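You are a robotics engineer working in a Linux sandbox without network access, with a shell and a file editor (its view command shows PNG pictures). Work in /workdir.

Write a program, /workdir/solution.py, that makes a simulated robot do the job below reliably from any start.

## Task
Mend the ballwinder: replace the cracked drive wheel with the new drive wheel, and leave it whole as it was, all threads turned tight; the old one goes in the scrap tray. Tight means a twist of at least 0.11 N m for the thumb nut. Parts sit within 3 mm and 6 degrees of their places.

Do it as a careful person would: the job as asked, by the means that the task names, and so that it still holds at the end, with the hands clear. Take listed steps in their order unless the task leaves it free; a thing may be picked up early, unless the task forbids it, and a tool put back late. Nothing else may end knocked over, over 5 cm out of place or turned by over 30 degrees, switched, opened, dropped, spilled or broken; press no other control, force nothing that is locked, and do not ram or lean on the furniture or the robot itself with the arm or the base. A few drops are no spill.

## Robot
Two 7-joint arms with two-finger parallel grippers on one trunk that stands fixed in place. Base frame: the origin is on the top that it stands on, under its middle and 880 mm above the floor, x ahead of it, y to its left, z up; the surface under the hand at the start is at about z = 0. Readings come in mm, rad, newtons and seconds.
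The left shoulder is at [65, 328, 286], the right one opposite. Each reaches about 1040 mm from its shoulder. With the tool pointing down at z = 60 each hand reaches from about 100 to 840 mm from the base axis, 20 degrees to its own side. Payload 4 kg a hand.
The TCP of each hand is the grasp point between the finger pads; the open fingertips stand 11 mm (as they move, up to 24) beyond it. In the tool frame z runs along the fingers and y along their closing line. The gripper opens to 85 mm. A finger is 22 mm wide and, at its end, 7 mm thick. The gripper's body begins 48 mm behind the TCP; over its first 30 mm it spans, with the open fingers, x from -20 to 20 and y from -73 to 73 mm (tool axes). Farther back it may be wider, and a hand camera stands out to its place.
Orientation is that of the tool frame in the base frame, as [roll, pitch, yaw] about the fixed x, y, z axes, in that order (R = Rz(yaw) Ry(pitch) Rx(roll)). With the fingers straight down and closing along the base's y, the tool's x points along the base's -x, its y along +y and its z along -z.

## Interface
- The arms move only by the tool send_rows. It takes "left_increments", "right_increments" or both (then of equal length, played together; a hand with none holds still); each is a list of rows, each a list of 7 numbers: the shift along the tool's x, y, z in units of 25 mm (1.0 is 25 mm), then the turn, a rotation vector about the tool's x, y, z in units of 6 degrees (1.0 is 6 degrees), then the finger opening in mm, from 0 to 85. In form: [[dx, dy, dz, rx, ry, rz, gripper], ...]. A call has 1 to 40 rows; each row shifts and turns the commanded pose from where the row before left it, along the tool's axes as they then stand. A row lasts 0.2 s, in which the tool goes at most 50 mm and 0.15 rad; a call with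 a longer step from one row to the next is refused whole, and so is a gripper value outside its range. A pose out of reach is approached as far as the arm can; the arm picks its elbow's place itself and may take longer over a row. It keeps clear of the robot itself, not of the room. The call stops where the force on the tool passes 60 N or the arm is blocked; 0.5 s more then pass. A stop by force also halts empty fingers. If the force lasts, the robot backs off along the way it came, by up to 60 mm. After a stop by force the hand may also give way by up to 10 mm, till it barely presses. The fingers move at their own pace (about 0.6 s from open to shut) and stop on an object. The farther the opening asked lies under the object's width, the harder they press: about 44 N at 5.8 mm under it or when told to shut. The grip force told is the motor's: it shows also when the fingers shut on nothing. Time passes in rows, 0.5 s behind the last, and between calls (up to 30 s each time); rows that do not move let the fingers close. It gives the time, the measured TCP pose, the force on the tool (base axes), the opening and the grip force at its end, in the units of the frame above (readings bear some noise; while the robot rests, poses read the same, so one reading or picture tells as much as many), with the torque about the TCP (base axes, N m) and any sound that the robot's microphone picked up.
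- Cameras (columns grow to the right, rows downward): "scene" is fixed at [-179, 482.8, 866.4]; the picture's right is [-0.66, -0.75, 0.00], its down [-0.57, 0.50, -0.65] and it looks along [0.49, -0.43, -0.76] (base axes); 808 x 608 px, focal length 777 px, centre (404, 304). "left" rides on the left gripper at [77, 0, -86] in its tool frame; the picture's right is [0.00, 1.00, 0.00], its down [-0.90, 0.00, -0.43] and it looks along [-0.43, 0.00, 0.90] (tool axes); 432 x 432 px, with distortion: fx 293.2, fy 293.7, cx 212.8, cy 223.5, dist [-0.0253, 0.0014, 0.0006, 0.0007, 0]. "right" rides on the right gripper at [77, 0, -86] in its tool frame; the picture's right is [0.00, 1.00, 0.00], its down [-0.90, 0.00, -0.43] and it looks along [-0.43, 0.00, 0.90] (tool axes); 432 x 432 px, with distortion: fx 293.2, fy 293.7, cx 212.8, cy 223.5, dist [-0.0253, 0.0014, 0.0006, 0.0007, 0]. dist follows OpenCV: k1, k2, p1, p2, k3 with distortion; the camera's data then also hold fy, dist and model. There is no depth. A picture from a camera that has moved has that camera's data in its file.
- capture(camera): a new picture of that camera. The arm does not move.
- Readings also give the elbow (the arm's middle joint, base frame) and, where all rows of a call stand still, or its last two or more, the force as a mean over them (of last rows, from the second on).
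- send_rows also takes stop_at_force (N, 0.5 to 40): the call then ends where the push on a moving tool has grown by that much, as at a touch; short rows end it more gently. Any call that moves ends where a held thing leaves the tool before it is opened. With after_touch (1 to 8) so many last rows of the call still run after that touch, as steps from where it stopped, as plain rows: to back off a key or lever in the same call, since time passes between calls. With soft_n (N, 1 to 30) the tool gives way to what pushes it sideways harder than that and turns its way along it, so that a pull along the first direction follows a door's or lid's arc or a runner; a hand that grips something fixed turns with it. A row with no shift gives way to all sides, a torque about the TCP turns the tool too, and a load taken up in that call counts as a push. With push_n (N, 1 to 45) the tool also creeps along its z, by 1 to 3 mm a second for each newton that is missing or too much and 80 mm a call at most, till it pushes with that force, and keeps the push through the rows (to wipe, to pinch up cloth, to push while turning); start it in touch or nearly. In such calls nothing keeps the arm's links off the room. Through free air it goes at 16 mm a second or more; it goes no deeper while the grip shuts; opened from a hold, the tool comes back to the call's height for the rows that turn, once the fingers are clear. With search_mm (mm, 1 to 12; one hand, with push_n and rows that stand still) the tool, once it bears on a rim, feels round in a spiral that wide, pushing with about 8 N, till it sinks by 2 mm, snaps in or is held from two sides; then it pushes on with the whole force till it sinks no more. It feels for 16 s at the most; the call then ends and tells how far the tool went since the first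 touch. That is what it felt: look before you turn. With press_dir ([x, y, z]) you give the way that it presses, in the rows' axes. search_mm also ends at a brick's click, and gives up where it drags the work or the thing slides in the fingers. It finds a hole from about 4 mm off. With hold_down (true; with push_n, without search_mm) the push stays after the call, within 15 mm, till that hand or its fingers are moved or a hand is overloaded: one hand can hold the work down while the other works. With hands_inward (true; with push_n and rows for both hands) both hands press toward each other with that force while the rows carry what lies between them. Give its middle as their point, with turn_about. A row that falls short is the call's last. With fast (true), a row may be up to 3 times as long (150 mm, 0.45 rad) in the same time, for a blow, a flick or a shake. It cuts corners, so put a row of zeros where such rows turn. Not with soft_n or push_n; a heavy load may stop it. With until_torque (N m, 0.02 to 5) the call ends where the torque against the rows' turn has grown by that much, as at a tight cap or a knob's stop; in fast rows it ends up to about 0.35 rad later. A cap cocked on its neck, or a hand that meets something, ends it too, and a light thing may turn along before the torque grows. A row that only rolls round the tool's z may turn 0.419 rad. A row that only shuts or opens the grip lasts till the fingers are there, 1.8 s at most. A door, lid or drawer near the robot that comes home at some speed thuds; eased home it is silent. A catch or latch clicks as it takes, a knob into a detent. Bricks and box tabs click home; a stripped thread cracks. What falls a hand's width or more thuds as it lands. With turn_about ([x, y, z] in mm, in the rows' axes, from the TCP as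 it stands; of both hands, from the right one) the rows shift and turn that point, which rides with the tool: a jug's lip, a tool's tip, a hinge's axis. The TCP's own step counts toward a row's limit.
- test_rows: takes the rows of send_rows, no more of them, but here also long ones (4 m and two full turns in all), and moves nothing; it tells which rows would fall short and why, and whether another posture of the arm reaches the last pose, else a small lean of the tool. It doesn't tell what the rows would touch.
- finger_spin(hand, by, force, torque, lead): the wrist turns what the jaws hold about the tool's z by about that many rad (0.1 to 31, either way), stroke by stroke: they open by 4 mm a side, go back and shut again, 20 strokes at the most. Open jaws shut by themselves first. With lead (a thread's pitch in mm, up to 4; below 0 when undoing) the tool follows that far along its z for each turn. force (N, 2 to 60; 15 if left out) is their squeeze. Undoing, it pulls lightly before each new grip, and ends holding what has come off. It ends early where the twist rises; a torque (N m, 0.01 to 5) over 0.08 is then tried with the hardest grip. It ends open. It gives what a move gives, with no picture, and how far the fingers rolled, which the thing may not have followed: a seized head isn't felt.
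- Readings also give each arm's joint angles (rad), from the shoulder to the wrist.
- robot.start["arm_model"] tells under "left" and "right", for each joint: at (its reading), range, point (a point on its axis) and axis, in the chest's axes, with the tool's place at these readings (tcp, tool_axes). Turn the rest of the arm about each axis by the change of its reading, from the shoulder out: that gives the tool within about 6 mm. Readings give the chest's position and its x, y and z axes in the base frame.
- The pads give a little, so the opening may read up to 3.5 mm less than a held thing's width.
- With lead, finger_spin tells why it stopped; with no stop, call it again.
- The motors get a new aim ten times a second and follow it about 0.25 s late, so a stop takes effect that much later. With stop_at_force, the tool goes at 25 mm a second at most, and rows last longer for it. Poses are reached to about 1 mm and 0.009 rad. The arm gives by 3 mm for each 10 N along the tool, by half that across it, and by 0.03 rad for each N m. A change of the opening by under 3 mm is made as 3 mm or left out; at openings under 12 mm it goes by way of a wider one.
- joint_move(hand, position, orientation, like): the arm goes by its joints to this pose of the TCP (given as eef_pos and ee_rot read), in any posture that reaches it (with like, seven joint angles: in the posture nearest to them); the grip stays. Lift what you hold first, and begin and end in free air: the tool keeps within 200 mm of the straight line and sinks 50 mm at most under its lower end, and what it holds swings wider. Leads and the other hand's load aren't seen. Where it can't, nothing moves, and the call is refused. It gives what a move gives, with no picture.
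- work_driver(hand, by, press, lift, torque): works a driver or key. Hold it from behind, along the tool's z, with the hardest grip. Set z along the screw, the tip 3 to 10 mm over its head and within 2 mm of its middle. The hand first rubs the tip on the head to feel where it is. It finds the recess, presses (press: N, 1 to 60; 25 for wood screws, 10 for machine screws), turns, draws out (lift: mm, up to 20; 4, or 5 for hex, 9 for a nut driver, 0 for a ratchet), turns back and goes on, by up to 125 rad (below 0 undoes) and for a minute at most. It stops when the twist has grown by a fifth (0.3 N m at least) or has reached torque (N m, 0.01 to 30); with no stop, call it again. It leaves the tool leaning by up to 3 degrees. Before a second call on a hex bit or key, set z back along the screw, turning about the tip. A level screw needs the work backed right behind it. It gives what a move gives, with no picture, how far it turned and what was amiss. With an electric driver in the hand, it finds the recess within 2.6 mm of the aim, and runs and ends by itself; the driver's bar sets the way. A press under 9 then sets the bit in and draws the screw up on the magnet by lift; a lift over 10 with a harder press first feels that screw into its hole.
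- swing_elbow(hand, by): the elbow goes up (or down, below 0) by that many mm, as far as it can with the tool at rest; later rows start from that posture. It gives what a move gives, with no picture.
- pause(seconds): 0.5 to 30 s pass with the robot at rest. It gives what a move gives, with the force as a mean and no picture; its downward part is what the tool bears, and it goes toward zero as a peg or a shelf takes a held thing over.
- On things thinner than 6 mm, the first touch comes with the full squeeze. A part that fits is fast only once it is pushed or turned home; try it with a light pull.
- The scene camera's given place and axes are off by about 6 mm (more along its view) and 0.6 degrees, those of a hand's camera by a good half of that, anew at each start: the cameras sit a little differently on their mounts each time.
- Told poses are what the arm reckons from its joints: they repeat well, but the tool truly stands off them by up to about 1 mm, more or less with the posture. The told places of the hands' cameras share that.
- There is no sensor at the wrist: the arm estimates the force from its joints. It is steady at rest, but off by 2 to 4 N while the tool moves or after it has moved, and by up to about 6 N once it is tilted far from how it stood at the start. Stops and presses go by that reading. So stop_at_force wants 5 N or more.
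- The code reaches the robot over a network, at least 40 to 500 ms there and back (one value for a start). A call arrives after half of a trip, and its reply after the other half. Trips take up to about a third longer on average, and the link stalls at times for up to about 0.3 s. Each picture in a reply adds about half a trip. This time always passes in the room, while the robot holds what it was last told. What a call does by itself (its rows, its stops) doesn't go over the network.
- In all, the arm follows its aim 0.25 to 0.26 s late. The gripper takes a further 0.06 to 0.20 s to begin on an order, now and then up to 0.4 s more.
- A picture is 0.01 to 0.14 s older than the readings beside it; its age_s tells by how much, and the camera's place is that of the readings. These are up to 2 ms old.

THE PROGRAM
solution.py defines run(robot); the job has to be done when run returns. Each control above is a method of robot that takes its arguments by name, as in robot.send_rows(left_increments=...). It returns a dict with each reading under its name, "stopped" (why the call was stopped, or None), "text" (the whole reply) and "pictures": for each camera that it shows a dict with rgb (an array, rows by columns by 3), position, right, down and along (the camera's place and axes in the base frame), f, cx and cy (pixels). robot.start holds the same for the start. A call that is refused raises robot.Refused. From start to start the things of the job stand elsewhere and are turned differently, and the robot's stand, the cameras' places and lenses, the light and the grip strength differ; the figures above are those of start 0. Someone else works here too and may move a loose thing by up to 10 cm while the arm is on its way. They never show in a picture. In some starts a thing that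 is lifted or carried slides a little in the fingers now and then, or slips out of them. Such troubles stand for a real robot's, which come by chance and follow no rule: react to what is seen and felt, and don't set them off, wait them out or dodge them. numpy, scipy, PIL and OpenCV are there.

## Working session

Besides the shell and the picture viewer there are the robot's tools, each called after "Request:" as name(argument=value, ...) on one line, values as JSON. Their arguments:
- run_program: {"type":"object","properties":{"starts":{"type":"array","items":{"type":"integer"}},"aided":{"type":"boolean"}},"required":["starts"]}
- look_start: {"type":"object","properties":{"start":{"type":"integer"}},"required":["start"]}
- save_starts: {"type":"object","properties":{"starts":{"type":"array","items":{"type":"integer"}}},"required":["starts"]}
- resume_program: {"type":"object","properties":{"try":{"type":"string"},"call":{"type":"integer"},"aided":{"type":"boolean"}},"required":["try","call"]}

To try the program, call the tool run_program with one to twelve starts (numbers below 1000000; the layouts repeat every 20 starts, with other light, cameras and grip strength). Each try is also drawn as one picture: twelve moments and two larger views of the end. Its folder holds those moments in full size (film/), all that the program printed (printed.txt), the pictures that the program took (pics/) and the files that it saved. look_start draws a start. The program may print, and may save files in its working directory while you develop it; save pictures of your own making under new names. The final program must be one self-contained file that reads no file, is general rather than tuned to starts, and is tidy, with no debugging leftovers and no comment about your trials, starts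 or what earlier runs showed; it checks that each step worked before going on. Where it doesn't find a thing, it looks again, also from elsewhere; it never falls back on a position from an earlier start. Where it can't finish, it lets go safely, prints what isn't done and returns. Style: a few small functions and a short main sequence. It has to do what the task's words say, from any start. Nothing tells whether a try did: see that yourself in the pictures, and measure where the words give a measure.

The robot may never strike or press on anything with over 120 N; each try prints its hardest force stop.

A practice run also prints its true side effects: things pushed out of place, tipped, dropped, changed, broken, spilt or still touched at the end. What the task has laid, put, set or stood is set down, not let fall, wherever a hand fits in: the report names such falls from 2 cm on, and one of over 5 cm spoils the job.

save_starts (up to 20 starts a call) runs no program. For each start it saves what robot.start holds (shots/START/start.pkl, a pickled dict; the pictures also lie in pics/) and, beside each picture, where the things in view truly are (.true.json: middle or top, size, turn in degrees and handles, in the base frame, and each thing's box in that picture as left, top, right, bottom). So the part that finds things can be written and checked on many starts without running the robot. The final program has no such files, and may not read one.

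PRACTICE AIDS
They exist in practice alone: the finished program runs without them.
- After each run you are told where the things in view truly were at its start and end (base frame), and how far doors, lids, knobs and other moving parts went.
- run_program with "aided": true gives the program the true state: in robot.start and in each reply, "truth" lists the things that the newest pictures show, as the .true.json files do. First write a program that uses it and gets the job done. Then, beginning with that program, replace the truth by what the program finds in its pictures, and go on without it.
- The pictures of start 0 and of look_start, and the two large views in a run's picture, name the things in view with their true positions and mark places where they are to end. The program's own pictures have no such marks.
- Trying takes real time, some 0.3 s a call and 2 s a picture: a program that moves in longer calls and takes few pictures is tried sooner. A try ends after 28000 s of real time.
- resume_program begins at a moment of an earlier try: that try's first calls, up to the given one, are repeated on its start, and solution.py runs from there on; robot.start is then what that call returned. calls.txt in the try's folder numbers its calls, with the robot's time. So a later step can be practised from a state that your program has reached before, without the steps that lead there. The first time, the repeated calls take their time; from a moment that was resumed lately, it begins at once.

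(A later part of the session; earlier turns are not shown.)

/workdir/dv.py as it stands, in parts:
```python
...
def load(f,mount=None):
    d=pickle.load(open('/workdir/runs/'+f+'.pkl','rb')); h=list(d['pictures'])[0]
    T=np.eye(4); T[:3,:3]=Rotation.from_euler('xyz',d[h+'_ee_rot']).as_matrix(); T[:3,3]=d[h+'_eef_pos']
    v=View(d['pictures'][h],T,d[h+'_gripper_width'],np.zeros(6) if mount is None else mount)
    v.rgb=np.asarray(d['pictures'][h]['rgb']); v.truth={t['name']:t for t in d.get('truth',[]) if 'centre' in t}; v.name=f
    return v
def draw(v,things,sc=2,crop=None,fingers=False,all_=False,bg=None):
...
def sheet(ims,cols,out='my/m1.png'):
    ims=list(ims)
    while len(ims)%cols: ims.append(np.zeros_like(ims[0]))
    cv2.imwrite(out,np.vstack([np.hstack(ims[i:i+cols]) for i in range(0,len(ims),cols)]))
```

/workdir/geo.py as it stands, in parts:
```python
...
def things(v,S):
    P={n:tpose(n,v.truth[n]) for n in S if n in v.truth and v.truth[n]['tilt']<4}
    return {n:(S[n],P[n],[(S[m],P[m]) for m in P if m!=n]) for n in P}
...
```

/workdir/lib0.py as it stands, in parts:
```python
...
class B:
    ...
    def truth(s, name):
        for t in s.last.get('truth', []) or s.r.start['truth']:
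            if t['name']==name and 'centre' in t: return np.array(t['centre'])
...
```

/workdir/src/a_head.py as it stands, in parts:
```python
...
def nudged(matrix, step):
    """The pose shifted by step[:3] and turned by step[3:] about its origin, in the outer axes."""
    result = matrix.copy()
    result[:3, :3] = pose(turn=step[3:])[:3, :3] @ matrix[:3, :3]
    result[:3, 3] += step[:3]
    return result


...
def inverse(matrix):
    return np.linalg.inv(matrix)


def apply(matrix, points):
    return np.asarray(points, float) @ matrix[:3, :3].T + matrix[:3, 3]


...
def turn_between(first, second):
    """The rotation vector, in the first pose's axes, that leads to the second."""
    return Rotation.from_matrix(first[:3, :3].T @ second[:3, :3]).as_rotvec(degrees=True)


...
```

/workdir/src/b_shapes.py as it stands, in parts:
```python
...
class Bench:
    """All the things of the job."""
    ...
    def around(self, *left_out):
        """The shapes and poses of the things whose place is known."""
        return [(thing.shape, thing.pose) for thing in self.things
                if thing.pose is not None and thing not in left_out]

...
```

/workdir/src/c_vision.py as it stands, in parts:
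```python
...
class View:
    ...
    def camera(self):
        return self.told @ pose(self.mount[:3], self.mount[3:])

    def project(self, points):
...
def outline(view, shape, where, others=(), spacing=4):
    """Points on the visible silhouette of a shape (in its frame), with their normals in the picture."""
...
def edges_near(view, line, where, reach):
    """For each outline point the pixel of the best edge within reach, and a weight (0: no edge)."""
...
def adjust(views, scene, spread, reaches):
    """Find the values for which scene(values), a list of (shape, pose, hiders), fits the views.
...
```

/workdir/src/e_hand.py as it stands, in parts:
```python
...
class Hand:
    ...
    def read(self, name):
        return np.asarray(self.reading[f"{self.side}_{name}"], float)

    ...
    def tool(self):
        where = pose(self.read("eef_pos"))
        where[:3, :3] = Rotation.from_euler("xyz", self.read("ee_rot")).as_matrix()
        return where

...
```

Request:
run_program(starts=[0,1,7,14], aided=true)

```text
start 0: the program ran to its end; ended at 297 s after 164 calls; force stops 0; side effects: none; picture: runs/015_start0/film.png
truly, at the start (base frame, mm): drive wheel middle [307.0, 340.0, 25.0], turned -8.0 degrees; winder bridge middle [254.0, 118.0, 69.0], turned -90.0 degrees; winder crank middle [246.0, 64.0, 99.0], turned -120.0 degrees; winder cone middle [254.0, 157.0, 119.0], turned -90.0 degrees; thumb nut middle [254.0, 80.0, 99.0], turned -90.0 degrees; cracked drive wheel middle [254.0, 80.0, 51.0], turned -90.0 degrees; scrap tray top [360.0, -205.0, 16.0], turned -90.0 degrees; paste dauber middle [500.0, 370.0, 30.0], turned 90.0 degrees; leaflet middle [580.0, -28.0, 133.0], turned -90.0 degrees; paste pot middle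 [510.0, 450.0, 15.0], turned -90.0 degrees; winder repair board middle [320.0, 115.0, 6.0], turned -90.0 degrees; ballwinder base middle [254.0, 115.0, 71.0], turned -90.0 degrees; scrap tray middle [360.0, -205.0, 25.0], turned -90.0 degrees; pattern weight middle [620.0, 520.0, 23.0], turned 90.0 degrees; card embosser crank middle [790.0, 338.0, 115.0], turned to 0.0 degrees (shut 0.0, open 360.0); pattern weight middle [620.0, 600.0, 23.0], turned 90.0 degrees
truly, at the end (base frame, mm): drive wheel middle [253.0, 81.0, 51.0], turned -63.0 degrees; winder bridge middle [448.0, 245.0, 17.0], turned -88.0 degrees; winder crank middle [398.0, 65.0, 37.0], turned -90.0 degrees; winder cone middle [398.0, -69.0, 57.0], turned -90.0 degrees; thumb nut middle [398.0, -4.0, 24.0], turned 71.0 degrees; cracked drive wheel middle [362.0, -205.0, 29.0], turned -132.0 degrees; scrap tray top [360.0, -205.0, 16.0], turned -90.0 degrees; winder repair board middle [320.0, 115.0, 6.0], turned -90.0 degrees; ballwinder base middle [254.0, 115.0, 71.0], turned -90.0 degrees; paste dauber middle [500.0, 370.0, 30.0], turned 90.0 degrees; leaflet middle [580.0, -28.0, 133.0], turned -90.0 degrees; paste pot middle [510.0, 450.0, 15.0], turned -90.0 degrees; scrap tray middle [360.0, -205.0, 25.0], turned -90.0 degrees; card embosser lower roller middle [790.0, 200.0, 30.0], turned to 0.0 degrees (shut 0.0, open 360.0); card embosser roller middle [790.0, 200.0, 66.0], turned to 0.0 degrees (shut 0.0, open 360.0); pattern weight middle [620.0, 520.0, 23.0], turned 90.0 degrees
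truly, parts that move: card embosser crank turns from 0 (shut) to 360 (open) degrees: 0 at the start, 0 to 0 on the way, 0 at the end; card embosser roller turns from 0 (shut) to 360 (open) degrees: 0 at the start, 0 to 0 on the way, 0 at the end; card embosser lower roller turns from 0 (shut) to 360 (open) degrees: 0 at the start, 0 to 0 on the way, 0 at the end; card embosser roller yoke slides from 0 (shut) to 4 (open) mm: 0 at the start, 0 to 0 on the way, 0 at the end; card embosser pressure lever turns from -40 (shut) to 10 (open) degrees: -40 at the start, -40 to -40 on the way, -40 at the end
pull 4 0.0 -11.2
pull 8 0.0 -8.5
pull 12 0.0 -11.3
pull 16 0.0 -7.2
pull 20 0.0 -6.5
pull 24 5.5 0.0
Traceback (most recent call last):
  File "solution.py", line 939, in run
    try: _run(robot)
         ~~~~^^^^^^^
  File "solution.py", line 881, in run
    mount(right, thing)
    ~~~~~^^^^^^^^^^^^^^
  File "solution.py", line 749, in mount
    lift_off(hand, thing, bench.seat_of(thing))
    ~~~~~~~~^^^^^^^^^^^^^^^^^^^^^^^^^^^^^^^^^^^
  File "solution.py", line 710, in lift_off
    reach_for(hand, thing, destination)
    ~~~~~~~~~^^^^^^^^^^^^^^^^^^^^^^^^^^
  File "solution.py", line 651, in reach_for
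    raise Mishap(f"the {thing.name} is not between the fingers")
<run_path>.Mishap: the bridge is not between the fingers

start 1: the program ran to its end; ended at 316 s after 175 calls; force stops 0; side effects: none; picture: runs/015_start1/film.png
truly, at the start (base frame, mm): drive wheel middle [266.0, 378.0, 25.0], turned 161.0 degrees; winder bridge middle [204.0, 168.0, 69.0], turned -90.0 degrees; winder crank middle [196.0, 114.0, 99.0], turned -120.0 degrees; winder cone middle [204.0, 207.0, 119.0], turned -90.0 degrees; thumb nut middle [204.0, 130.0, 99.0], turned -90.0 degrees; cracked drive wheel middle [204.0, 130.0, 51.0], turned -90.0 degrees; scrap tray top [310.0, -155.0, 16.0], turned -90.0 degrees; leaflet middle [536.0, 30.0, 133.0], turned -88.0 degrees; paste dauber middle [450.0, 420.0, 30.0], turned 90.0 degrees; paste pot middle [460.0, 500.0, 15.0], turned -90.0 degrees; scrap tray middle [310.0, -155.0, 25.0], turned -90.0 degrees; winder repair board middle [270.0, 165.0, 6.0], turned -90.0 degrees; pattern weight middle [570.0, 570.0, 23.0], turned 90.0 degrees; ballwinder base middle [204.0, 165.0, 71.0], turned -90.0 degrees; pattern weight middle [570.0, 650.0, 23.0], turned 90.0 degrees; card embosser crank middle [740.0, 388.0, 115.0], turned to 0.0 degrees (shut 0.0, open 360.0)
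truly, at the end (base frame, mm): drive wheel middle [204.0, 130.0, 51.0], turned 93.0 degrees; winder bridge middle [348.0, 222.0, 17.0], turned -90.0 degrees; winder crank middle [348.0, 115.0, 37.0], turned -91.0 degrees; winder cone middle [350.0, -19.0, 57.0], turned -89.0 degrees; thumb nut middle [348.0, 45.0, 24.0], turned 55.0 degrees; cracked drive wheel middle [311.0, -154.0, 29.0], turned -127.0 degrees; winder repair board middle [270.0, 165.0, 6.0], turned -90.0 degrees; ballwinder base middle [204.0, 165.0, 71.0], turned -90.0 degrees; paste dauber middle [450.0, 420.0, 30.0], turned 90.0 degrees; leaflet middle [536.0, 30.0, 133.0], turned -88.0 degrees; paste pot middle [460.0, 500.0, 15.0], turned -90.0 degrees; scrap tray middle [310.0, -155.0, 25.0], turned -90.0 degrees; pattern weight middle [570.0, 570.0, 23.0], turned 90.0 degrees; card embosser crank middle [740.0, 388.0, 115.0], turned to 0.0 degrees (shut 0.0, open 360.0); pattern weight middle [570.0, 650.0, 23.0], turned 90.0 degrees; card embosser pressure lever middle [777.0, 133.0, 116.0], turned to -40.0 degrees (shut -40.0, open 10.0)
truly, parts that move: card embosser crank turns from 0 (shut) to 360 (open) degrees: 0 at the start, 0 to 0 on the way, 0 at the end; card embosser roller turns from 0 (shut) to 360 (open) degrees: 0 at the start, 0 to 0 on the way, 0 at the end; card embosser lower roller turns from 0 (shut) to 360 (open) degrees: 0 at the start, 0 to 0 on the way, 0 at the end; card embosser pressure lever turns from -40 (shut) to 10 (open) degrees: -40 at the start, -40 to -40 on the way, -40 at the end
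pull 4 0.0 -11.0
pull 8 0.0 -10.9
pull 12 0.0 -10.9
pull 16 0.1 -10.6
pull 20 0.0 -11.6
pull 24 5.5 -1.8
searching new wheel 48.39941694268026
stopped in row 5 (left hand): it sank and bears again, or is held from two sides; the commanded pose is now the measured one
Traceback (most recent call last):
  File "solution.py", line 939, in run
    try: _run(robot)
         ~~~~^^^^^^^
  File "solution.py", line 881, in run
    mount(right, thing)
    ~~~~~^^^^^^^^^^^^^^
  File "solution.py", line 749, in mount
    lift_off(hand, thing, bench.seat_of(thing))
    ~~~~~~~~^^^^^^^^^^^^^^^^^^^^^^^^^^^^^^^^^^^
  File "solution.py", line 710, in lift_off
    reach_for(hand, thing, destination)
    ~~~~~~~~~^^^^^^^^^^^^^^^^^^^^^^^^^^
  File "solution.py", line 651, in reach_for
    raise Mishap(f"the {thing.name} is not between the fingers")
<run_path>.Mishap: the bridge is not between the fingers

start 7: the program ran to its end; ended at 265 s after 151 calls; force stops 0; side effects: none; picture: runs/015_start7/film.png
truly, at the start (base frame, mm): drive wheel middle [324.0, 273.0, 25.0], turned -104.0 degrees; winder bridge middle [254.0, -32.0, 69.0], turned -90.0 degrees; winder crank middle [246.0, -86.0, 99.0], turned -120.0 degrees; winder cone middle [254.0, 7.0, 119.0], turned -90.0 degrees; thumb nut middle [254.0, -70.0, 99.0], turned -90.0 degrees; cracked drive wheel middle [254.0, -70.0, 51.0], turned -90.0 degrees; scrap tray top [360.0, -355.0, 16.0], turned -90.0 degrees; scrap tray middle [360.0, -355.0, 25.0], turned -90.0 degrees; leaflet middle [594.0, -173.0, 133.0], turned -93.0 degrees; yellow t-shirt middle [589.0, -487.0, 38.0], its own corners (two of the hem, then the upper outer ends) [[508.0, -496.0, 6.0], [573.0, -482.0, 6.0], [638.0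, -586.0, 6.0], [532.0, -420.0, 6.0]], the middle of its top edge [669.0, -509.0, 6.0], 19% lying open; sewing basket middle [580.0, -502.0, 45.0], turned -90.0 degrees; paste dauber middle [500.0, 220.0, 30.0], turned 90.0 degrees; bag sealer plug middle [393.0, -670.0, 85.0], turned -90.0 degrees; winder repair board middle [320.0, -35.0, 6.0], turned -90.0 degrees; button press ram middle [790.0, -450.0, 111.0], slid to -0.0 (shut 0.0, open 44.0); ballwinder base middle [254.0, -35.0, 71.0], turned -90.0 degrees
truly, at the end (base frame, mm): drive wheel middle [260.0, 199.0, 25.0], turned -102.0 degrees; winder bridge middle [399.0, 20.0, 17.0], turned -91.0 degrees; winder crank middle [399.0, -81.0, 37.0], turned -90.0 degrees; winder cone middle [398.0, -218.0, 57.0], turned -90.0 degrees; thumb nut middle [400.0, -154.0, 24.0], turned 57.0 degrees; cracked drive wheel middle [359.0, -353.0, 29.0], turned -148.0 degrees; scrap tray top [360.0, -355.0, 16.0], turned -90.0 degrees; paste dauber middle [500.0, 220.0, 30.0], turned 90.0 degrees; paste pot middle [510.0, 300.0, 15.0], turned -90.0 degrees; scrap tray middle [360.0, -355.0, 25.0], turned -90.0 degrees; winder repair board middle [320.0, -35.0, 6.0], turned -90.0 degrees; pattern weight middle [620.0, 370.0, 23.0], turned 90.0 degrees; ballwinder base middle [254.0, -35.0, 71.0], turned -90.0 degrees; ink pad middle [300.0, 610.0, 8.0], turned -90.0 degrees; pattern weight middle [620.0, 450.0, 23.0], turned 90.0 degrees; repair ticket middle [430.0, 610.0, 1.0], turned -90.0 degrees
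truly, parts that move: button press ram slides from 0 (shut) to 44 (open) mm: -0 at the start, -0 to -0 on the way, -0 at the end; button press lever turns from -55 (shut) to -5 (open) degrees: -55 at the start, -55 to -55 on the way, -55 at the end; card embosser roller turns from 0 (shut) to 360 (open) degrees: 0 at the start, 0 to 0 on the way, 0 at the end; card embosser lower roller turns from 0 (shut) to 360 (open) degrees: 0 at the start, 0 to 0 on the way, 0 at the end
pull 4 0.1 -10.5
pull 8 0.0 -12.0
pull 12 0.0 -11.9
pull 16 0.0 -10.8
pull 20 0.0 -10.6
pull 24 5.1 -1.3
Traceback (most recent call last):
  File "solution.py", line 939, in run
    try: _run(robot)
         ~~~~^^^^^^^
  File "solution.py", line 877, in run
    mount(left, bench.new_wheel)
    ~~~~~^^^^^^^^^^^^^^^^^^^^^^^
  File "solution.py", line 749, in mount
    lift_off(hand, thing, bench.seat_of(thing))
    ~~~~~~~~^^^^^^^^^^^^^^^^^^^^^^^^^^^^^^^^^^^
  File "solution.py", line 710, in lift_off
    reach_for(hand, thing, destination)
    ~~~~~~~~~^^^^^^^^^^^^^^^^^^^^^^^^^^
  File "solution.py", line 651, in reach_for
    raise Mishap(f"the {thing.name} is not between the fingers")
<run_path>.Mishap: the new wheel is not between the fingers

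start 14: the program ran to its end; ended at 273 s after 126 calls; force stops 0; side effects: mend base is still touched; picture: runs/015_start14/film.png
truly, at the start (base frame, mm): drive wheel middle [354.0, 433.0, 25.0], turned 93.0 degrees; winder bridge middle [254.0, 118.0, 69.0], turned -90.0 degrees; winder crank middle [246.0, 64.0, 99.0], turned -120.0 degrees; winder cone middle [254.0, 157.0, 119.0], turned -90.0 degrees; thumb nut middle [254.0, 80.0, 99.0], turned -90.0 degrees; cracked drive wheel middle [254.0, 80.0, 51.0], turned -90.0 degrees; scrap tray top [360.0, -205.0, 16.0], turned -90.0 degrees; leaflet middle [580.0, -28.0, 133.0], turned -90.0 degrees; winder repair board middle [320.0, 115.0, 6.0], turned -90.0 degrees; ballwinder base middle [254.0, 115.0, 71.0], turned -90.0 degrees; paste pot middle [510.0, 450.0, 15.0], turned -90.0 degrees; paste dauber middle [500.0, 370.0, 30.0], turned 90.0 degrees; scrap tray middle [360.0, -205.0, 25.0], turned -90.0 degrees; pattern weight middle [620.0, 520.0, 23.0], turned 90.0 degrees; pattern weight middle [620.0, 600.0, 23.0], turned 90.0 degrees; pattern weight middle [620.0, 680.0, 23.0], turned 90.0 degrees
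truly, at the end (base frame, mm): drive wheel middle [354.0, 433.0, 25.0], turned 93.0 degrees; winder bridge middle [399.0, 171.0, 17.0], turned -90.0 degrees; winder crank middle [399.0, 69.0, 37.0], turned -89.0 degrees; winder cone middle [399.0, -68.0, 57.0], turned -90.0 degrees; thumb nut middle [400.0, -4.0, 24.0], turned 80.0 degrees; cracked drive wheel middle [254.0, 80.0, 51.0], turned -88.0 degrees; scrap tray top [360.0, -205.0, 16.0], turned -90.0 degrees; ballwinder base middle [254.0, 115.0, 71.0], turned -90.0 degrees; winder repair board middle [320.0, 115.0, 6.0], turned -90.0 degrees; scrap tray middle [360.0, -205.0, 25.0], turned -90.0 degrees; leaflet middle [580.0, -28.0, 133.0], turned -90.0 degrees; paste dauber middle [500.0, 370.0, 30.0], turned 90.0 degrees; paste pot middle [510.0, 450.0, 15.0], turned -90.0 degrees; pattern weight middle [620.0, 520.0, 23.0], turned 90.0 degrees; pattern weight middle [620.0, 600.0, 23.0], turned 90.0 degrees
truly, parts that move: card embosser pressure lever turns from -40 (shut) to 10 (open) degrees: -40 at the start, -40 to -40 on the way, -40 at the end; card embosser lower roller turns from 0 (shut) to 360 (open) degrees: 0 at the start, 0 to 0 on the way, 0 at the end; card embosser roller turns from 0 (shut) to 360 (open) degrees: 0 at the start, 0 to 0 on the way, 0 at the end; card embosser roller yoke slides from 0 (shut) to 4 (open) mm: 0 at the start, 0 to 0 on the way, 0 at the end
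pull 4 0.0 -12.1
pull 8 0.0 -15.1
pull 12 0.1 -13.8
pull 16 0.0 -11.3
pull 20 0.0 -11.3
pull 24 3.5 -2.6
Traceback (most recent call last):
  File "solution.py", line 939, in run
    try: _run(robot)
         ~~~~^^^^^^^
  File "solution.py", line 872, in run
    lift_off(right, bench.old_wheel, bench.tray.pose)
    ~~~~~~~~^^^^^^^^^^^^^^^^^^^^^^^^^^^^^^^^^^^^^^^^^
  File "solution.py", line 712, in lift_off
    draw_up(hand)
    ~~~~~~~^^^^^^
  File "solution.py", line 721, in draw_up
    raise Mishap(f"the {thing.name} does not come free")
<run_path>.Mishap: the cracked wheel does not come free
```

```bash
cd /workdir; cat runs/015_start0/log.txt; for s in 1 7 14; do echo == $s; grep -v 'glimpse' runs/015_start$s/log.txt; tail -3 runs/015_start$s/log.txt; done
```

```text
   30 v004 calibrate [ 0.9 -1.1  5.  -2.5  2.6 -5. ] err[-1.4 -0.3  0.5] yaw+0.2
   30 v004 measure_winder err[-1.5  1.   0. ] yaw+0.9 TILT3
   34 v005 glimpse cracked wheel 1.00 err[-1.2 -0.2  0. ]
  154 v006 check_hold thumb nut err[-1.6 -0.5  0.4] step [ 0.8  0.5 -2.3  0.   1.9 -0.2] 1.00 w 27.5 44.1
  156 v007 check_hold thumb nut err[-0.2 -0.7  1.7] step [ 1.7 -0.5 -2.3 -0.   1.7  0.1] 1.00 w 27.5 43.5
  160 v008 glimpse thumb nut 0.79 err[-1.3 -2.4 -0.5]
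  163 v009 glimpse crank 0.74 err[-1.5  0.2  0. ] yaw+2.8 TILT4
  169 v010 glimpse crank 0.69 err[-1.6 -0.1  0. ] yaw+1.5 TILT4
  171 v011 glimpse crank 0.76 err[-1.  0.  0.] yaw+0.5 TILT3
  173 v012 check_hold crank err[-0.8 -0.1  0. ] yaw+0.5 TILT3 step [ 1.4  0.4 -2.5  0.   3.   0.3] 0.78 w 22.1 43.7
  175 v013 check_hold crank err[ 0.1 -0.7 -0.5] yaw+0.7 TILT3 step [ 1.  -0.4 -1.2  0.1  4.7 -0.7] 0.70 w 22.1 43.5
  179 v014 glimpse crank 0.74 err[-0.7 -0.1  0. ] yaw-0.3
  182 v015 glimpse cone 0.97 err[-1.2 -0.7  0. ]
  187 v016 glimpse cone 0.85 err[-0.8 -0.8  0. ]
  188 v017 glimpse cone 0.77 err[-0.9 -0.7  0. ]
  190     send ['heard: pop'] None
  190 v018 check_hold cone err[-0.5 -1.1  0.2] step [-0.6 -0.1  0.6  0.3  1.3 -0.2] 0.99 w 29.2 43.7
  193 v019 check_hold cone err[-0.3 -0.2  0.2] step [-0.2 -0.3 -0.   0.1  0.4  0.1] 0.74 w 29.2 44.3
  197 v020 glimpse cone 0.86 err[-0.9 -0.2  0. ]
  200 v021 glimpse bridge 0.76 err[-1.6  0.2  0. ] yaw+0.5
  204 v022 glimpse bridge 0.68 err[-1.2 -0.4  0. ] yaw+0.2
  206 v023 glimpse bridge 0.60 err[-0.2 -1.4  0. ] yaw+0.2
  209 v024 check_hold bridge err[-0.2 -1.1  0.3] yaw+0.2 step [ 0.8 -0.3 -1.8  0.   1.1  0. ] 0.72 w 32.0 44.0
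  211 v025 check_hold bridge err[-0.7 -1.  -0.4] yaw+0.3 step [ 1.5 -0.2 -2.1  0.   1.   0.1] 0.82 w 32.0 43.8
  216 v026 glimpse bridge 0.91 err[-1.1 -0.3  0. ] yaw+0.1
  219 v027 find scrap tray err[ 0.1  0.5 -0. ] yaw+0.3
  227 v028 glimpse cracked wheel 1.00 err[-1.2 -0.   0. ]
  231 v029 glimpse cracked wheel 1.00 err[-1.  0.  0.]
  232 v030 glimpse cracked wheel 1.00 err[-0.8 -0.3  0. ]
  236 v031 check_hold cracked wheel err[-1.1  0.3 -0.4] step [ 0.3 -0.2 -0.3  0.   0.  -0. ] 1.00 w 28.9 43.3
  239 v032 check_hold cracked wheel err[-0.2  0.3 -0.4] step [ 0.  -0.3 -1.3  0.1 -2.2  0. ] 0.98 w 28.9 44.2
  243 v033 glimpse cracked wheel 1.00 err[-0.4  0.1 -0. ]
  248 v034 find new wheel err[-0.6  5.7  0. ]
  260 v037 calibrate [-3.7 -1.7 -1.4  2.3  2.3  2.4] err[0.8 1.4 0. ]
  262 v038 glimpse new wheel 1.00 err[ 1.   1.5 -0. ]
  268 v039 glimpse new wheel 1.00 err[ 1.3  1.6 -0. ]
  270 v040 glimpse new wheel 1.00 err[ 1.1  2.  -0. ]
  272 v041 check_hold new wheel err[2.  1.1 0.4] step [-0.2  0.2  0.5 -0.3  0.1 -0.3] 1.00 w 29.9 43.9
  275 v042 check_hold new wheel err[ 2.3 -0.7  0.6] step [ 1.   1.5  1.  -0.4  0.1 -0.5] 1.00 w 29.9 44.3
  281 v042 lower_onto_seat base err[0.8 1.3 0.5] yaw-0.0 1.00 end [ 0.8 -1.6 -0. ] [-0.7 -4.4 -1.3]
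  283 v043 glimpse new wheel 1.00 err[ 1.7  0.9 -0. ]
  290 v044 glimpse bridge 0.89 err[-1.  -0.2  0. ] yaw+0.1
  296 v045 glimpse bridge 0.00 err[-51.  -74.2   0. ] yaw-1.9
== 1
   36 v004 calibrate [-2.7 -1.8 -1.5 -1.  -1.4 -1.1] err[-0.8 -0.6  0.5] yaw+0.2
   36 v004 measure_winder err[-1.   0.8 -0. ] yaw+0.4 TILT3
  163 v006 check_hold thumb nut err[-0.2 -0.  -0.2] step [ 0.2  0.4 -1.8  0.1  2.1  0. ] 1.00 w 27.7 32.2
  165 v007 check_hold thumb nut err[ 0.5 -0.   0.4] step [ 0.3 -0.4 -2.7  0.   2.2  0. ] 0.83 w 27.7 31.6
  182 v012 check_hold crank err[-1.1 -0.7 -0.2] yaw+1.0 TILT4 step [ 1.1  0.1 -2.1  0.2  2.8  0.2] 0.74 w 22.1 31.9
  184 v013 check_hold crank err[-0.6 -0.8 -0.1] yaw+1.3 TILT4 step [ 1.  -0.2 -2.  -0.1  3.2 -0.2] 0.67 w 22.1 31.6
  202     send ['heard: pop'] None
  202 v018 check_hold cone err[-0.6 -0.6 -0.1] step [-0.3  0.1 -0.   0.4  0.9 -0.1] 0.96 w 29.0 32.0
  204 v019 check_hold cone err[-0.6 -0.7 -0.7] step [ 0.8  0.2 -0.8 -0.  -0.1 -0. ] 0.75 w 29.0 31.5
  221 v024 check_hold bridge err[ 0.  -1.8 -0.3] yaw+0.4 step [ 0.5  0.2 -0.3  0.1  0.1  0.3] 0.76 w 32.0 32.1
  224 v025 check_hold bridge err[ 0.  -1.5 -0.1] yaw+0.4 step [ 1.5  0.3 -2.4 -0.   1.2  0.5] 0.84 w 32.0 31.9
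  231 v027 find scrap tray err[ 0.2  0.6 -0. ] yaw+0.4
  251 v031 check_hold cracked wheel err[-0.8 -0.3 -0.1] step [-0.2 -0.3 -0.7 -0.1 -0.1  0.1] 1.00 w 29.7 32.1
  254 v032 check_hold cracked wheel err[-1.1  0.6 -0.4] step [-0.3 -0.3 -0.9  0.  -2.5  0.3] 1.00 w 29.7 32.2
  263 v034 find new wheel err[-3.1 -2.9  0. ]
  276 v037 calibrate [-2.4  3.7  1.5  0.4  2.7  2. ] err[-0.7  0.9  0. ]
  288 v041 check_hold new wheel err[0.4 0.7 0.4] step [-0.2 -0.1  0.6 -0.2  0.6 -0.6] 1.00 w 29.0 31.5
  291 v042 check_hold new wheel err[ 1.   0.3 -0.5] step [ 0.8  1.3  0.9 -0.4  0.9 -0.7] 1.00 w 29.0 31.9
  302     send [] stopped in row 5 (left hand): it sank and bears again, or is held from two sides; the commanded pose is now the measured one
  302 v042 lower_onto_seat base err[-2.8  2.2  0.5] yaw+0.1 0.77 end [ 3.5 -1.9  0.3] [ 1.6 -0.4  0.6]
  304 v043 glimpse new wheel 1.00 err[-1.   2.1 -0. ]
  311 v044 glimpse bridge 0.80 err[ 0.1 -1.3  0. ] yaw-0.8
  316 v045 glimpse bridge 0.59 err[ 0.1 -1.3  0. ] yaw-0.8
== 7
   26 v004 calibrate [-0.4 -1.3  1.8  0.8  1.4 -1.3] err[-0.6  0.9  0.5] yaw+0.2
   26 v004 measure_winder err[-0.6  2.2  0. ] yaw+1.1 TILT3
  151 v006 check_hold thumb nut err[-0.6  0.6  0.6] step [ 1.6  0.  -2.5 -0.   2.7  0. ] 1.00 w 27.9 36.2
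  154 v007 check_hold thumb nut err[-1.4  0.7 -0. ] step [ 2.3  0.6 -3.9 -0.1  2.5  0. ] 1.00 w 27.9 36.0
  170 v012 check_hold crank err[-0.1  0.6 -0.4] yaw+0.2 step [ 2.8  0.  -4.  -0.2  3.6  0.1] 0.87 w 22.0 36.4
  172 v013 check_hold crank err[-0.1 -2.  -0.3] yaw+0.5 TILT6 step [ 6.2  0.3 -4.4  0.1  5.   0.6] 0.77 w 21.6 35.8
  189     send ['heard: pop'] None
  189 v018 check_hold cone err[-0.1  0.8  0.1] step [-0.2 -0.3 -0.1 -0.   0.9  0.1] 0.99 w 29.2 36.2
  191 v019 check_hold cone err[-0.4 -0.1  0.1] step [ 0.1 -0.2 -0.5 -0.2  0.6  0.2] 0.73 w 29.2 36.1
  207 v024 check_hold bridge err[-0.4  1.1  0.1] yaw+0.4 step [ 0.2  0.1 -2.2 -0.   1.3  0.5] 0.81 w 32.0 35.5
  210 v025 check_hold bridge err[-0.9  0.9 -0.6] yaw+1.2 step [ 0.4  0.4 -2.6 -0.1  1.4  0.6] 0.83 w 32.0 36.2
  216 v027 find scrap tray err[-0.4  1.9 -0. ] yaw+0.3
  234 v031 check_hold cracked wheel err[-0.4  0.5  0. ] step [-0.   0.5 -0.5 -0.  -0.2 -0. ] 1.00 w 29.6 35.5
  237 v032 check_hold cracked wheel err[0.3 0.3 0.4] step [ 1.2 -0.1 -0.7  0.1 -2.3  0. ] 0.98 w 29.6 35.4
  244 v034 find new wheel err[-1.6 -6.6  0. ]
  256 v037 calibrate [-1.   5.6  1.8  1.6  1.4  0.4] err[ 0.4 -1.2  0. ]
  256 v037 calibrate [-1.   5.6  1.8  1.6  1.4  0.4] err[ 0.4 -1.2  0. ]
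  258 v038 glimpse new wheel 1.00 err[ 0.9 -0.9 -0. ]
  264 v039 glimpse new wheel 0.01 err[64.9 73.1 -0. ]
== 14
   40 v004 calibrate [-0.4 -2.1 -1.1 -3.9  1.8 -2.2] err[0.6 0.8 0.5] yaw+0.4
   40 v004 measure_winder err[ 0.6  2.2 -0. ] yaw+0.6 TILT3
  173 v006 check_hold thumb nut err[1.5 1.5 1. ] step [ 1.   0.3 -2.   0.   1.8  0. ] 1.00 w 28.0 28.3
  176 v007 check_hold thumb nut err[ 0.5  1.6 -0.7] step [-1.   1.1 -0.3 -0.1  2.5  0.1] 0.97 w 28.0 27.8
  193 v012 check_hold crank err[ 1.   1.  -0.6] yaw+0.6 TILT4 step [ 1.3  0.2 -2.1  0.4  4.4 -0.2] 0.92 w 22.4 28.2
  196 v013 check_hold crank err[ 1.  -0.3 -0.2] yaw-0.7 TILT8 step [ 3.9  0.5 -1.5  0.1  5.4 -1.1] 0.78 w 21.7 27.8
  216     send ['heard: pop'] None
  216 v018 check_hold cone err[ 1.4  1.3 -0.2] step [-0.4 -0.3 -0.3  0.5  0.9  0.1] 0.99 w 29.0 27.7
  219 v019 check_hold cone err[ 1.9  0.3 -0.6] step [ 0.2 -0.4 -0.9  0.3  0.4  0.2] 0.97 w 29.0 28.3
  240 v024 check_hold bridge err[ 0.6  1.1 -0.7] yaw+0.4 step [ 0.1  0.1 -0.9  0.   0.9  0.2] 0.81 w 31.8 27.6
  243 v025 check_hold bridge err[1.3 0.6 0.1] yaw+0.7 step [ 0.7  0.1 -2.1  0.   1.7  0.3] 0.71 w 31.8 27.8
  252 v027 find scrap tray err[ 1.   1.5 -0. ] yaw+0.5
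  273     send ['stopped in row 5 (right hand): the held thing left the tool; the commanded pose is now the measured one'] stopped in row 5 (right hand): the held thing left the tool; the commanded pose is now the measured one
  268 v029 glimpse cracked wheel 1.00 err[1.2 0.8 0. ]
  270 v030 glimpse cracked wheel 1.00 err[1.  1.3 0. ]
  273     send ['stopped in row 5 (right hand): the held thing left the tool; the commanded pose is now the measured one'] stopped in row 5 (right hand): the held thing left the tool; the commanded pose is now the measured one
```

```bash
cd /workdir; cat >> dv.py <<'EOF'
def loadv(run,n):
    d=pickle.load(open('/workdir/runs/%s/v%03d.pkl'%(run,n),'rb'))
    v=load('%s/v%03d'%(run,n),d['mount']); v.poses=d['poses']; v.load=d['load']; v.d=d
    v.bench=Bench()
    for t in v.bench.things: t.pose=d['poses'][t.name]
    return v
def show(run,ns,cols=4,sc=1,over=True):
    ims=[]
    for n in ns:
        v=loadv(run,n) if isinstance(n,int) else loadv(*n); b=v.bench
        ims.append(draw(v,[(t.shape,t.pose,b.around(t)) for t in b.things if t.pose is not None and over],sc))
    sheet(ims,cols)
EOF
cat > t4.py <<'EOF'
exec(open('dv.py').read())
for run in ('015_start1',):
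    ref={}
    for n in range(1,46):
        v=loadv(run,n); h=list(v.d['pictures'])[0]; m=inverse(v.tool)@v.told
        r=ref.setdefault(h,m); e=m@inverse(r)
        print(n,h[0],e[:3,3].round(1),turn_between(np.eye(4),e).round(1),v.d['pictures'][h]['age_s'],end=' | ')
for run in ('015_start1','015_start0','015_start7'):
    for n in (31,32): print(loadv(run,n).truth['cracked drive wheel']['tilt'],end=' ')
show('015_start1',[6,12,13,24,25,32,41,42,44,45,('015_start14',13),('015_start7',13)])
EOF
python3 t4.py
```

```text
1 r [ 0.  0. -0.] [-0. -0. -0.] 0.024 | 2 r [ 0.5 -0.3 -0.4] [-0.1 -0.  -0.1] 0.037 | 3 r [-0.3  0.   0.1] [-0.1 -0.  -0. ] 0.034 | 4 r [-0.1  0.8  0.4] [-0.1 -0.1 -0.1] 0.051 | 5 r [-0.2  0.6 -0.1] [-0.1 -0.  -0.1] 0.036 | 6 r [-0.6  0.8  0.2] [-0.1 -0.1 -0.1] 0.029 | 7 r [-0.8 -0.3  0.3] [ 0.  -0.1 -0. ] 0.045 | 8 r [-0.5 -0.1  0.1] [ 0.  -0.1 -0.1] 0.027 | 9 r [-0.6  0.4  0. ] [-0.1 -0.  -0.1] 0.052 | 10 r [-0.4  0.3 -0.2] [-0.1 -0.  -0.1] 0.025 | 11 r [-0.4  0.4 -0. ] [-0.1 -0.  -0.1] 0.038 | 12 r [-0.4  0.3  0.1] [-0.   0.  -0.2] 0.044 | 13 r [-0.4  0.  -0. ] [-0.1 -0.  -0. ] 0.042 | 14 r [ 0.7  0.6 -0.3] [-0.1  0.1 -0.1] 0.044 | 15 r [-0.3  0.1 -0.1] [-0.   0.1 -0.1] 0.036 | 16 r [-0.5  0.  -0. ] [-0.1 -0.  -0.1] 0.02 | 17 r [-0.4 -0.   0.2] [-0. -0. -0.] 0.043 | 18 r [-0.2  0.1  0. ] [-0.   0.1 -0.1] 0.029 | 19 r [-0.   0.2 -0.1] [-0.1 -0.  -0.1] 0.051 | 20 r [-0.4 -0.1  0.7] [ 0.  -0.  -0.1] 0.05 | 21 r [-0.2  0.  -0. ] [-0.  0. -0.] 0.049 | 22 r [-0.2 -0.2 -0.1] [-0.1 -0.  -0. ] 0.038 | 23 r [-0.4 -0.1  0. ] [-0.1 -0.  -0. ] 0.048 | 24 r [-0.2 -0.1  0.2] [-0.1 -0.  -0. ] 0.051 | 25 r [-0.3 -0.1  0.3] [-0.1  0.  -0. ] 0.036 | 26 r [-0.3 -0.3  0.5] [-0.1 -0.1 -0. ] 0.035 | 27 r [-0.1 -0.2  0.2] [-0.  -0.  -0.1] 0.028 | 28 r [ 1.  -0.1  0. ] [-0.2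 -0.  -0. ] 0.03 | 29 r [ 1.2  0.  -0.1] [-0.2 -0.1 -0. ] 0.034 | 30 r [1.2 0.  0.1] [-0.2 -0.1 -0.1] 0.023 | 31 r [ 1.  -0.2 -0.1] [-0.2 -0.1 -0.1] 0.052 | 32 r [ 0.7 -0.2  0.2] [-0.1 -0.  -0.1] 0.038 | 33 r [ 0.5 -0.7  0.4] [-0.1  0.  -0.1] 0.023 | 34 l [0. 0. 0.] [ 0.  0. -0.] 0.019 | 35 l [ 3.1 -0.2  0.4] [ 0.1 -0.  -0. ] 0.038 | 36 l [ 1.6 -1.3 -0.2] [ 0.1 -0.1 -0. ] 0.036 | 37 l [0.4 0.5 0. ] [-0.1 -0.  -0. ] 0.046 | 38 l [ 0.4  0.5 -0.3] [-0.1 -0.1 -0. ] 0.038 | 39 l [ 0.3  0.7 -0.3] [-0.1 -0.1 -0.1] 0.048 | 40 l [ 0.6  0.2 -0.3] [-0.1 -0.1  0. ] 0.028 | 41 l [ 0.5  0.3 -0.3] [-0.  -0.1 -0. ] 0.019 | 42 l [ 1.4  1.8 -0.1] [-0.   0.  -0.1] 0.03 | 43 l [1.3 1.5 0.3] [-0.   0.1 -0. ] 0.023 | 44 r [-0.5 -0.2 -0.1] [-0.   0.1 -0.1] 0.034 | 45 r [-0.4 -0.  -0.3] [-0.1 -0.  -0.1] 0.044 | 0 0 0 0 0 0 
```

View /workdir/my/m1.png

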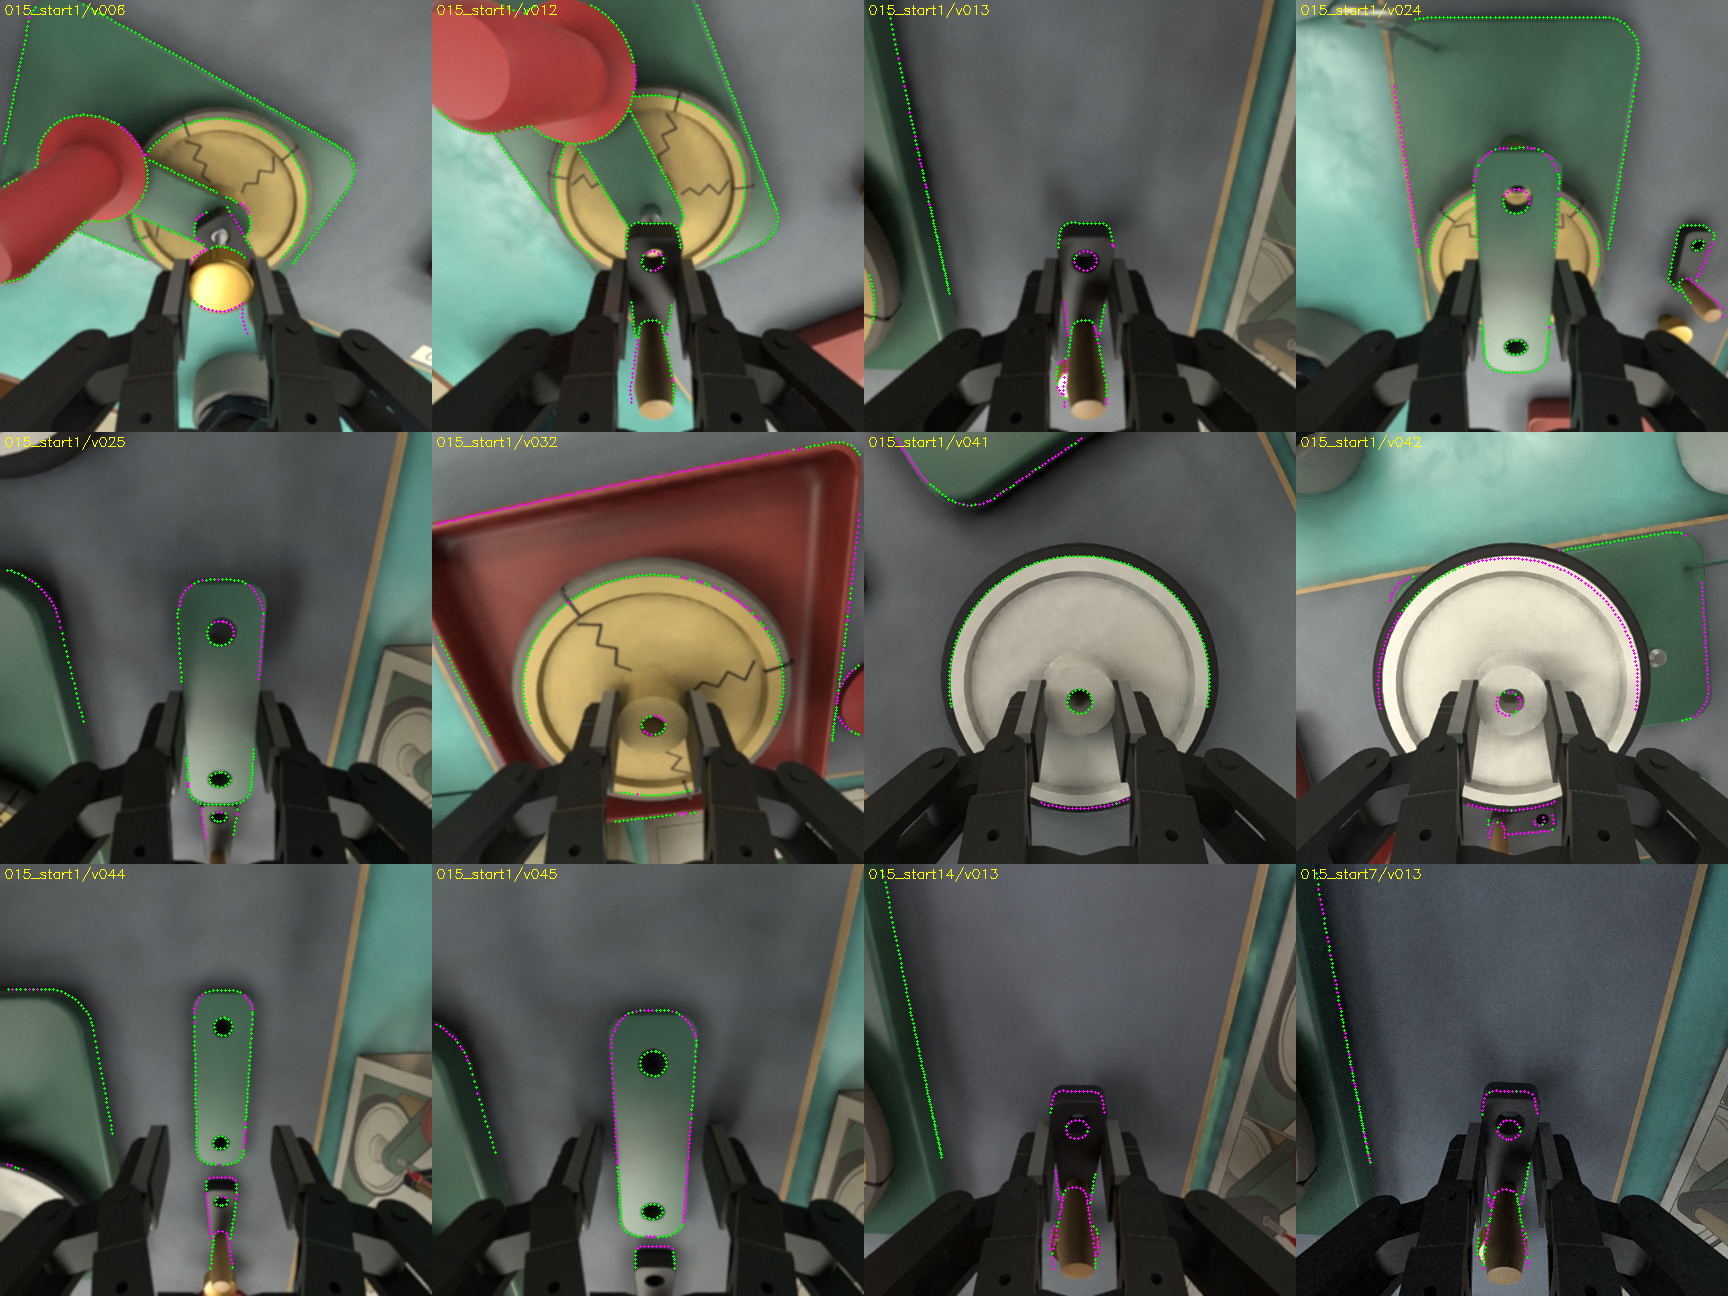

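```bash
cd /workdir; cat > t5.py <<'EOF'
exec(open('dv.py').read())
for run in ('015_start1','015_start0','015_start7'):
    vs=[loadv(run,int(f[-7:-4])) for f in sorted(glob.glob('runs/%s/v*.pkl'%run))]
    for h in ('right','left'):
        V=[v for v in vs if h in v.d['pictures']]
        A=np.vstack([np.c_[np.eye(3),v.tool[:3,:3].T[:,:2]] for v in V]); y=np.concatenate([(inverse(v.tool)@v.told)[:3,3] for v in V])
        x=np.linalg.lstsq(A,y,rcond=None)[0]; print(run,h,x,'rms',np.std(A@x-y).round(2),'raw',y.reshape(-1,3).std(0))
    # calibration under both camera models
    for h,idx,names in (('right',[0,1,2,3],['base','cracked wheel','bridge','cone','thumb nut']),('left',[33,34,35,36],['new wheel'])):
      for mode in ('told','tool'):
        V=[loadv(run,i+1) for i in idx]; m=np.zeros(6); m0=inverse(V[0].tool)@V[0].told
        for v in V:
            v.mount=m
            if mode=='tool': v.told=v.tool@m0
        b=V[-1].bench; things=[t for t in b.things if t.name in names]; anchor=things[0].pose
        def scene(values):
            m[:]=values[:6]
            motion=nudged(anchor,np.r_[values[6:8],0,0,0,values[8]])@inverse(anchor)
            g=[(t.shape,motion@t.pose) for t in things]
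            return [(s,w,[o for o in g if o[0] is not s]) for s,w in g]
        val,share=adjust(V,scene,(7,7,7,1,1,1,25,25,8),(10,7,5,3,2))
        sc=scene(val); k=1 if h=='right' else 0; s,w,o=sc[k]; e=[]
        for v in V:
            l=outline(v,s,w,o); f,ww=edges_near(v,l,w,2); e.append(np.sum((v.project(apply(w,l.points))-f)*l.normals,1)[ww>0])
        tr=V[-1].truth['cracked drive wheel' if h=='right' else 'drive wheel']['centre']
        C=inverse(V[0].tool)@V[0].camera()
        print('  ',h,mode,'share %.3f'%share,'rim rms %.3f'%np.sqrt(np.mean(np.concatenate(e)**2)),'err',w[:2,3]-tr[:2],'cam',C[:3,3])
EOF
python3 t5.py
```

```text
015_start1 right [ 76.82   0.08 -87.29  -0.35  -0.69] rms 0.21 raw [0.54 0.31 0.25]
015_start1 left [ 76.84  -0.03 -86.13   0.68   1.24] rms 0.15 raw [0.87 0.76 0.21]
   right told share 0.918 rim rms 0.342 err [-0.72 -0.58] cam [ 78.68  -2.69 -87.92]
   right tool share 0.910 rim rms 0.306 err [-0.3  -0.09] cam [ 78.93  -2.1  -87.79]
   left told share 1.000 rim rms 0.217 err [-0.73  1.13] cam [ 71.68  -1.12 -86.2 ]
   left tool share 1.000 rim rms 0.209 err [-1.24 -0.55] cam [ 74.27  -0.47 -85.92]
015_start0 right [ 76.8   -0.02 -87.6   -0.62  -0.69] rms 0.2 raw [0.61 0.33 0.21]
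015_start0 left [ 76.91  -0.03 -86.15   1.06   1.4 ] rms 0.17 raw [1.05 0.92 0.24]
   right told share 0.942 rim rms 0.307 err [-1.3  -0.29] cam [ 75.9    0.16 -83.03]
   right tool share 0.937 rim rms 0.316 err [-0.72  0.41] cam [ 75.22   0.74 -82.77]
   left told share 1.000 rim rms 0.193 err [0.67 1.55] cam [ 77.5   -1.9  -86.78]
   left tool share 1.000 rim rms 0.218 err [-0.25  0.32] cam [ 80.47  -2.62 -86.28]
015_start7 right [ 76.82   0.01 -87.51  -0.26   0.93] rms 0.2 raw [0.42 0.57 0.22]
015_start7 left [ 76.73  -0.03 -86.11   0.69  -1.64] rms 0.13 raw [0.79 1.26 0.16]
   right told share 0.942 rim rms 0.217 err [-0.47  0.94] cam [ 78.34  -0.65 -84.77]
   right tool share 0.941 rim rms 0.270 err [-0.25  0.03] cam [ 76.74  -0.18 -85.33]
   left told share 1.000 rim rms 0.244 err [ 0.33 -1.42] cam [ 73.44  -3.8  -86.08]
   left tool share 1.000 rim rms 0.303 err [-0.17  0.41] cam [ 73.24  -0.2  -86.  ]
```

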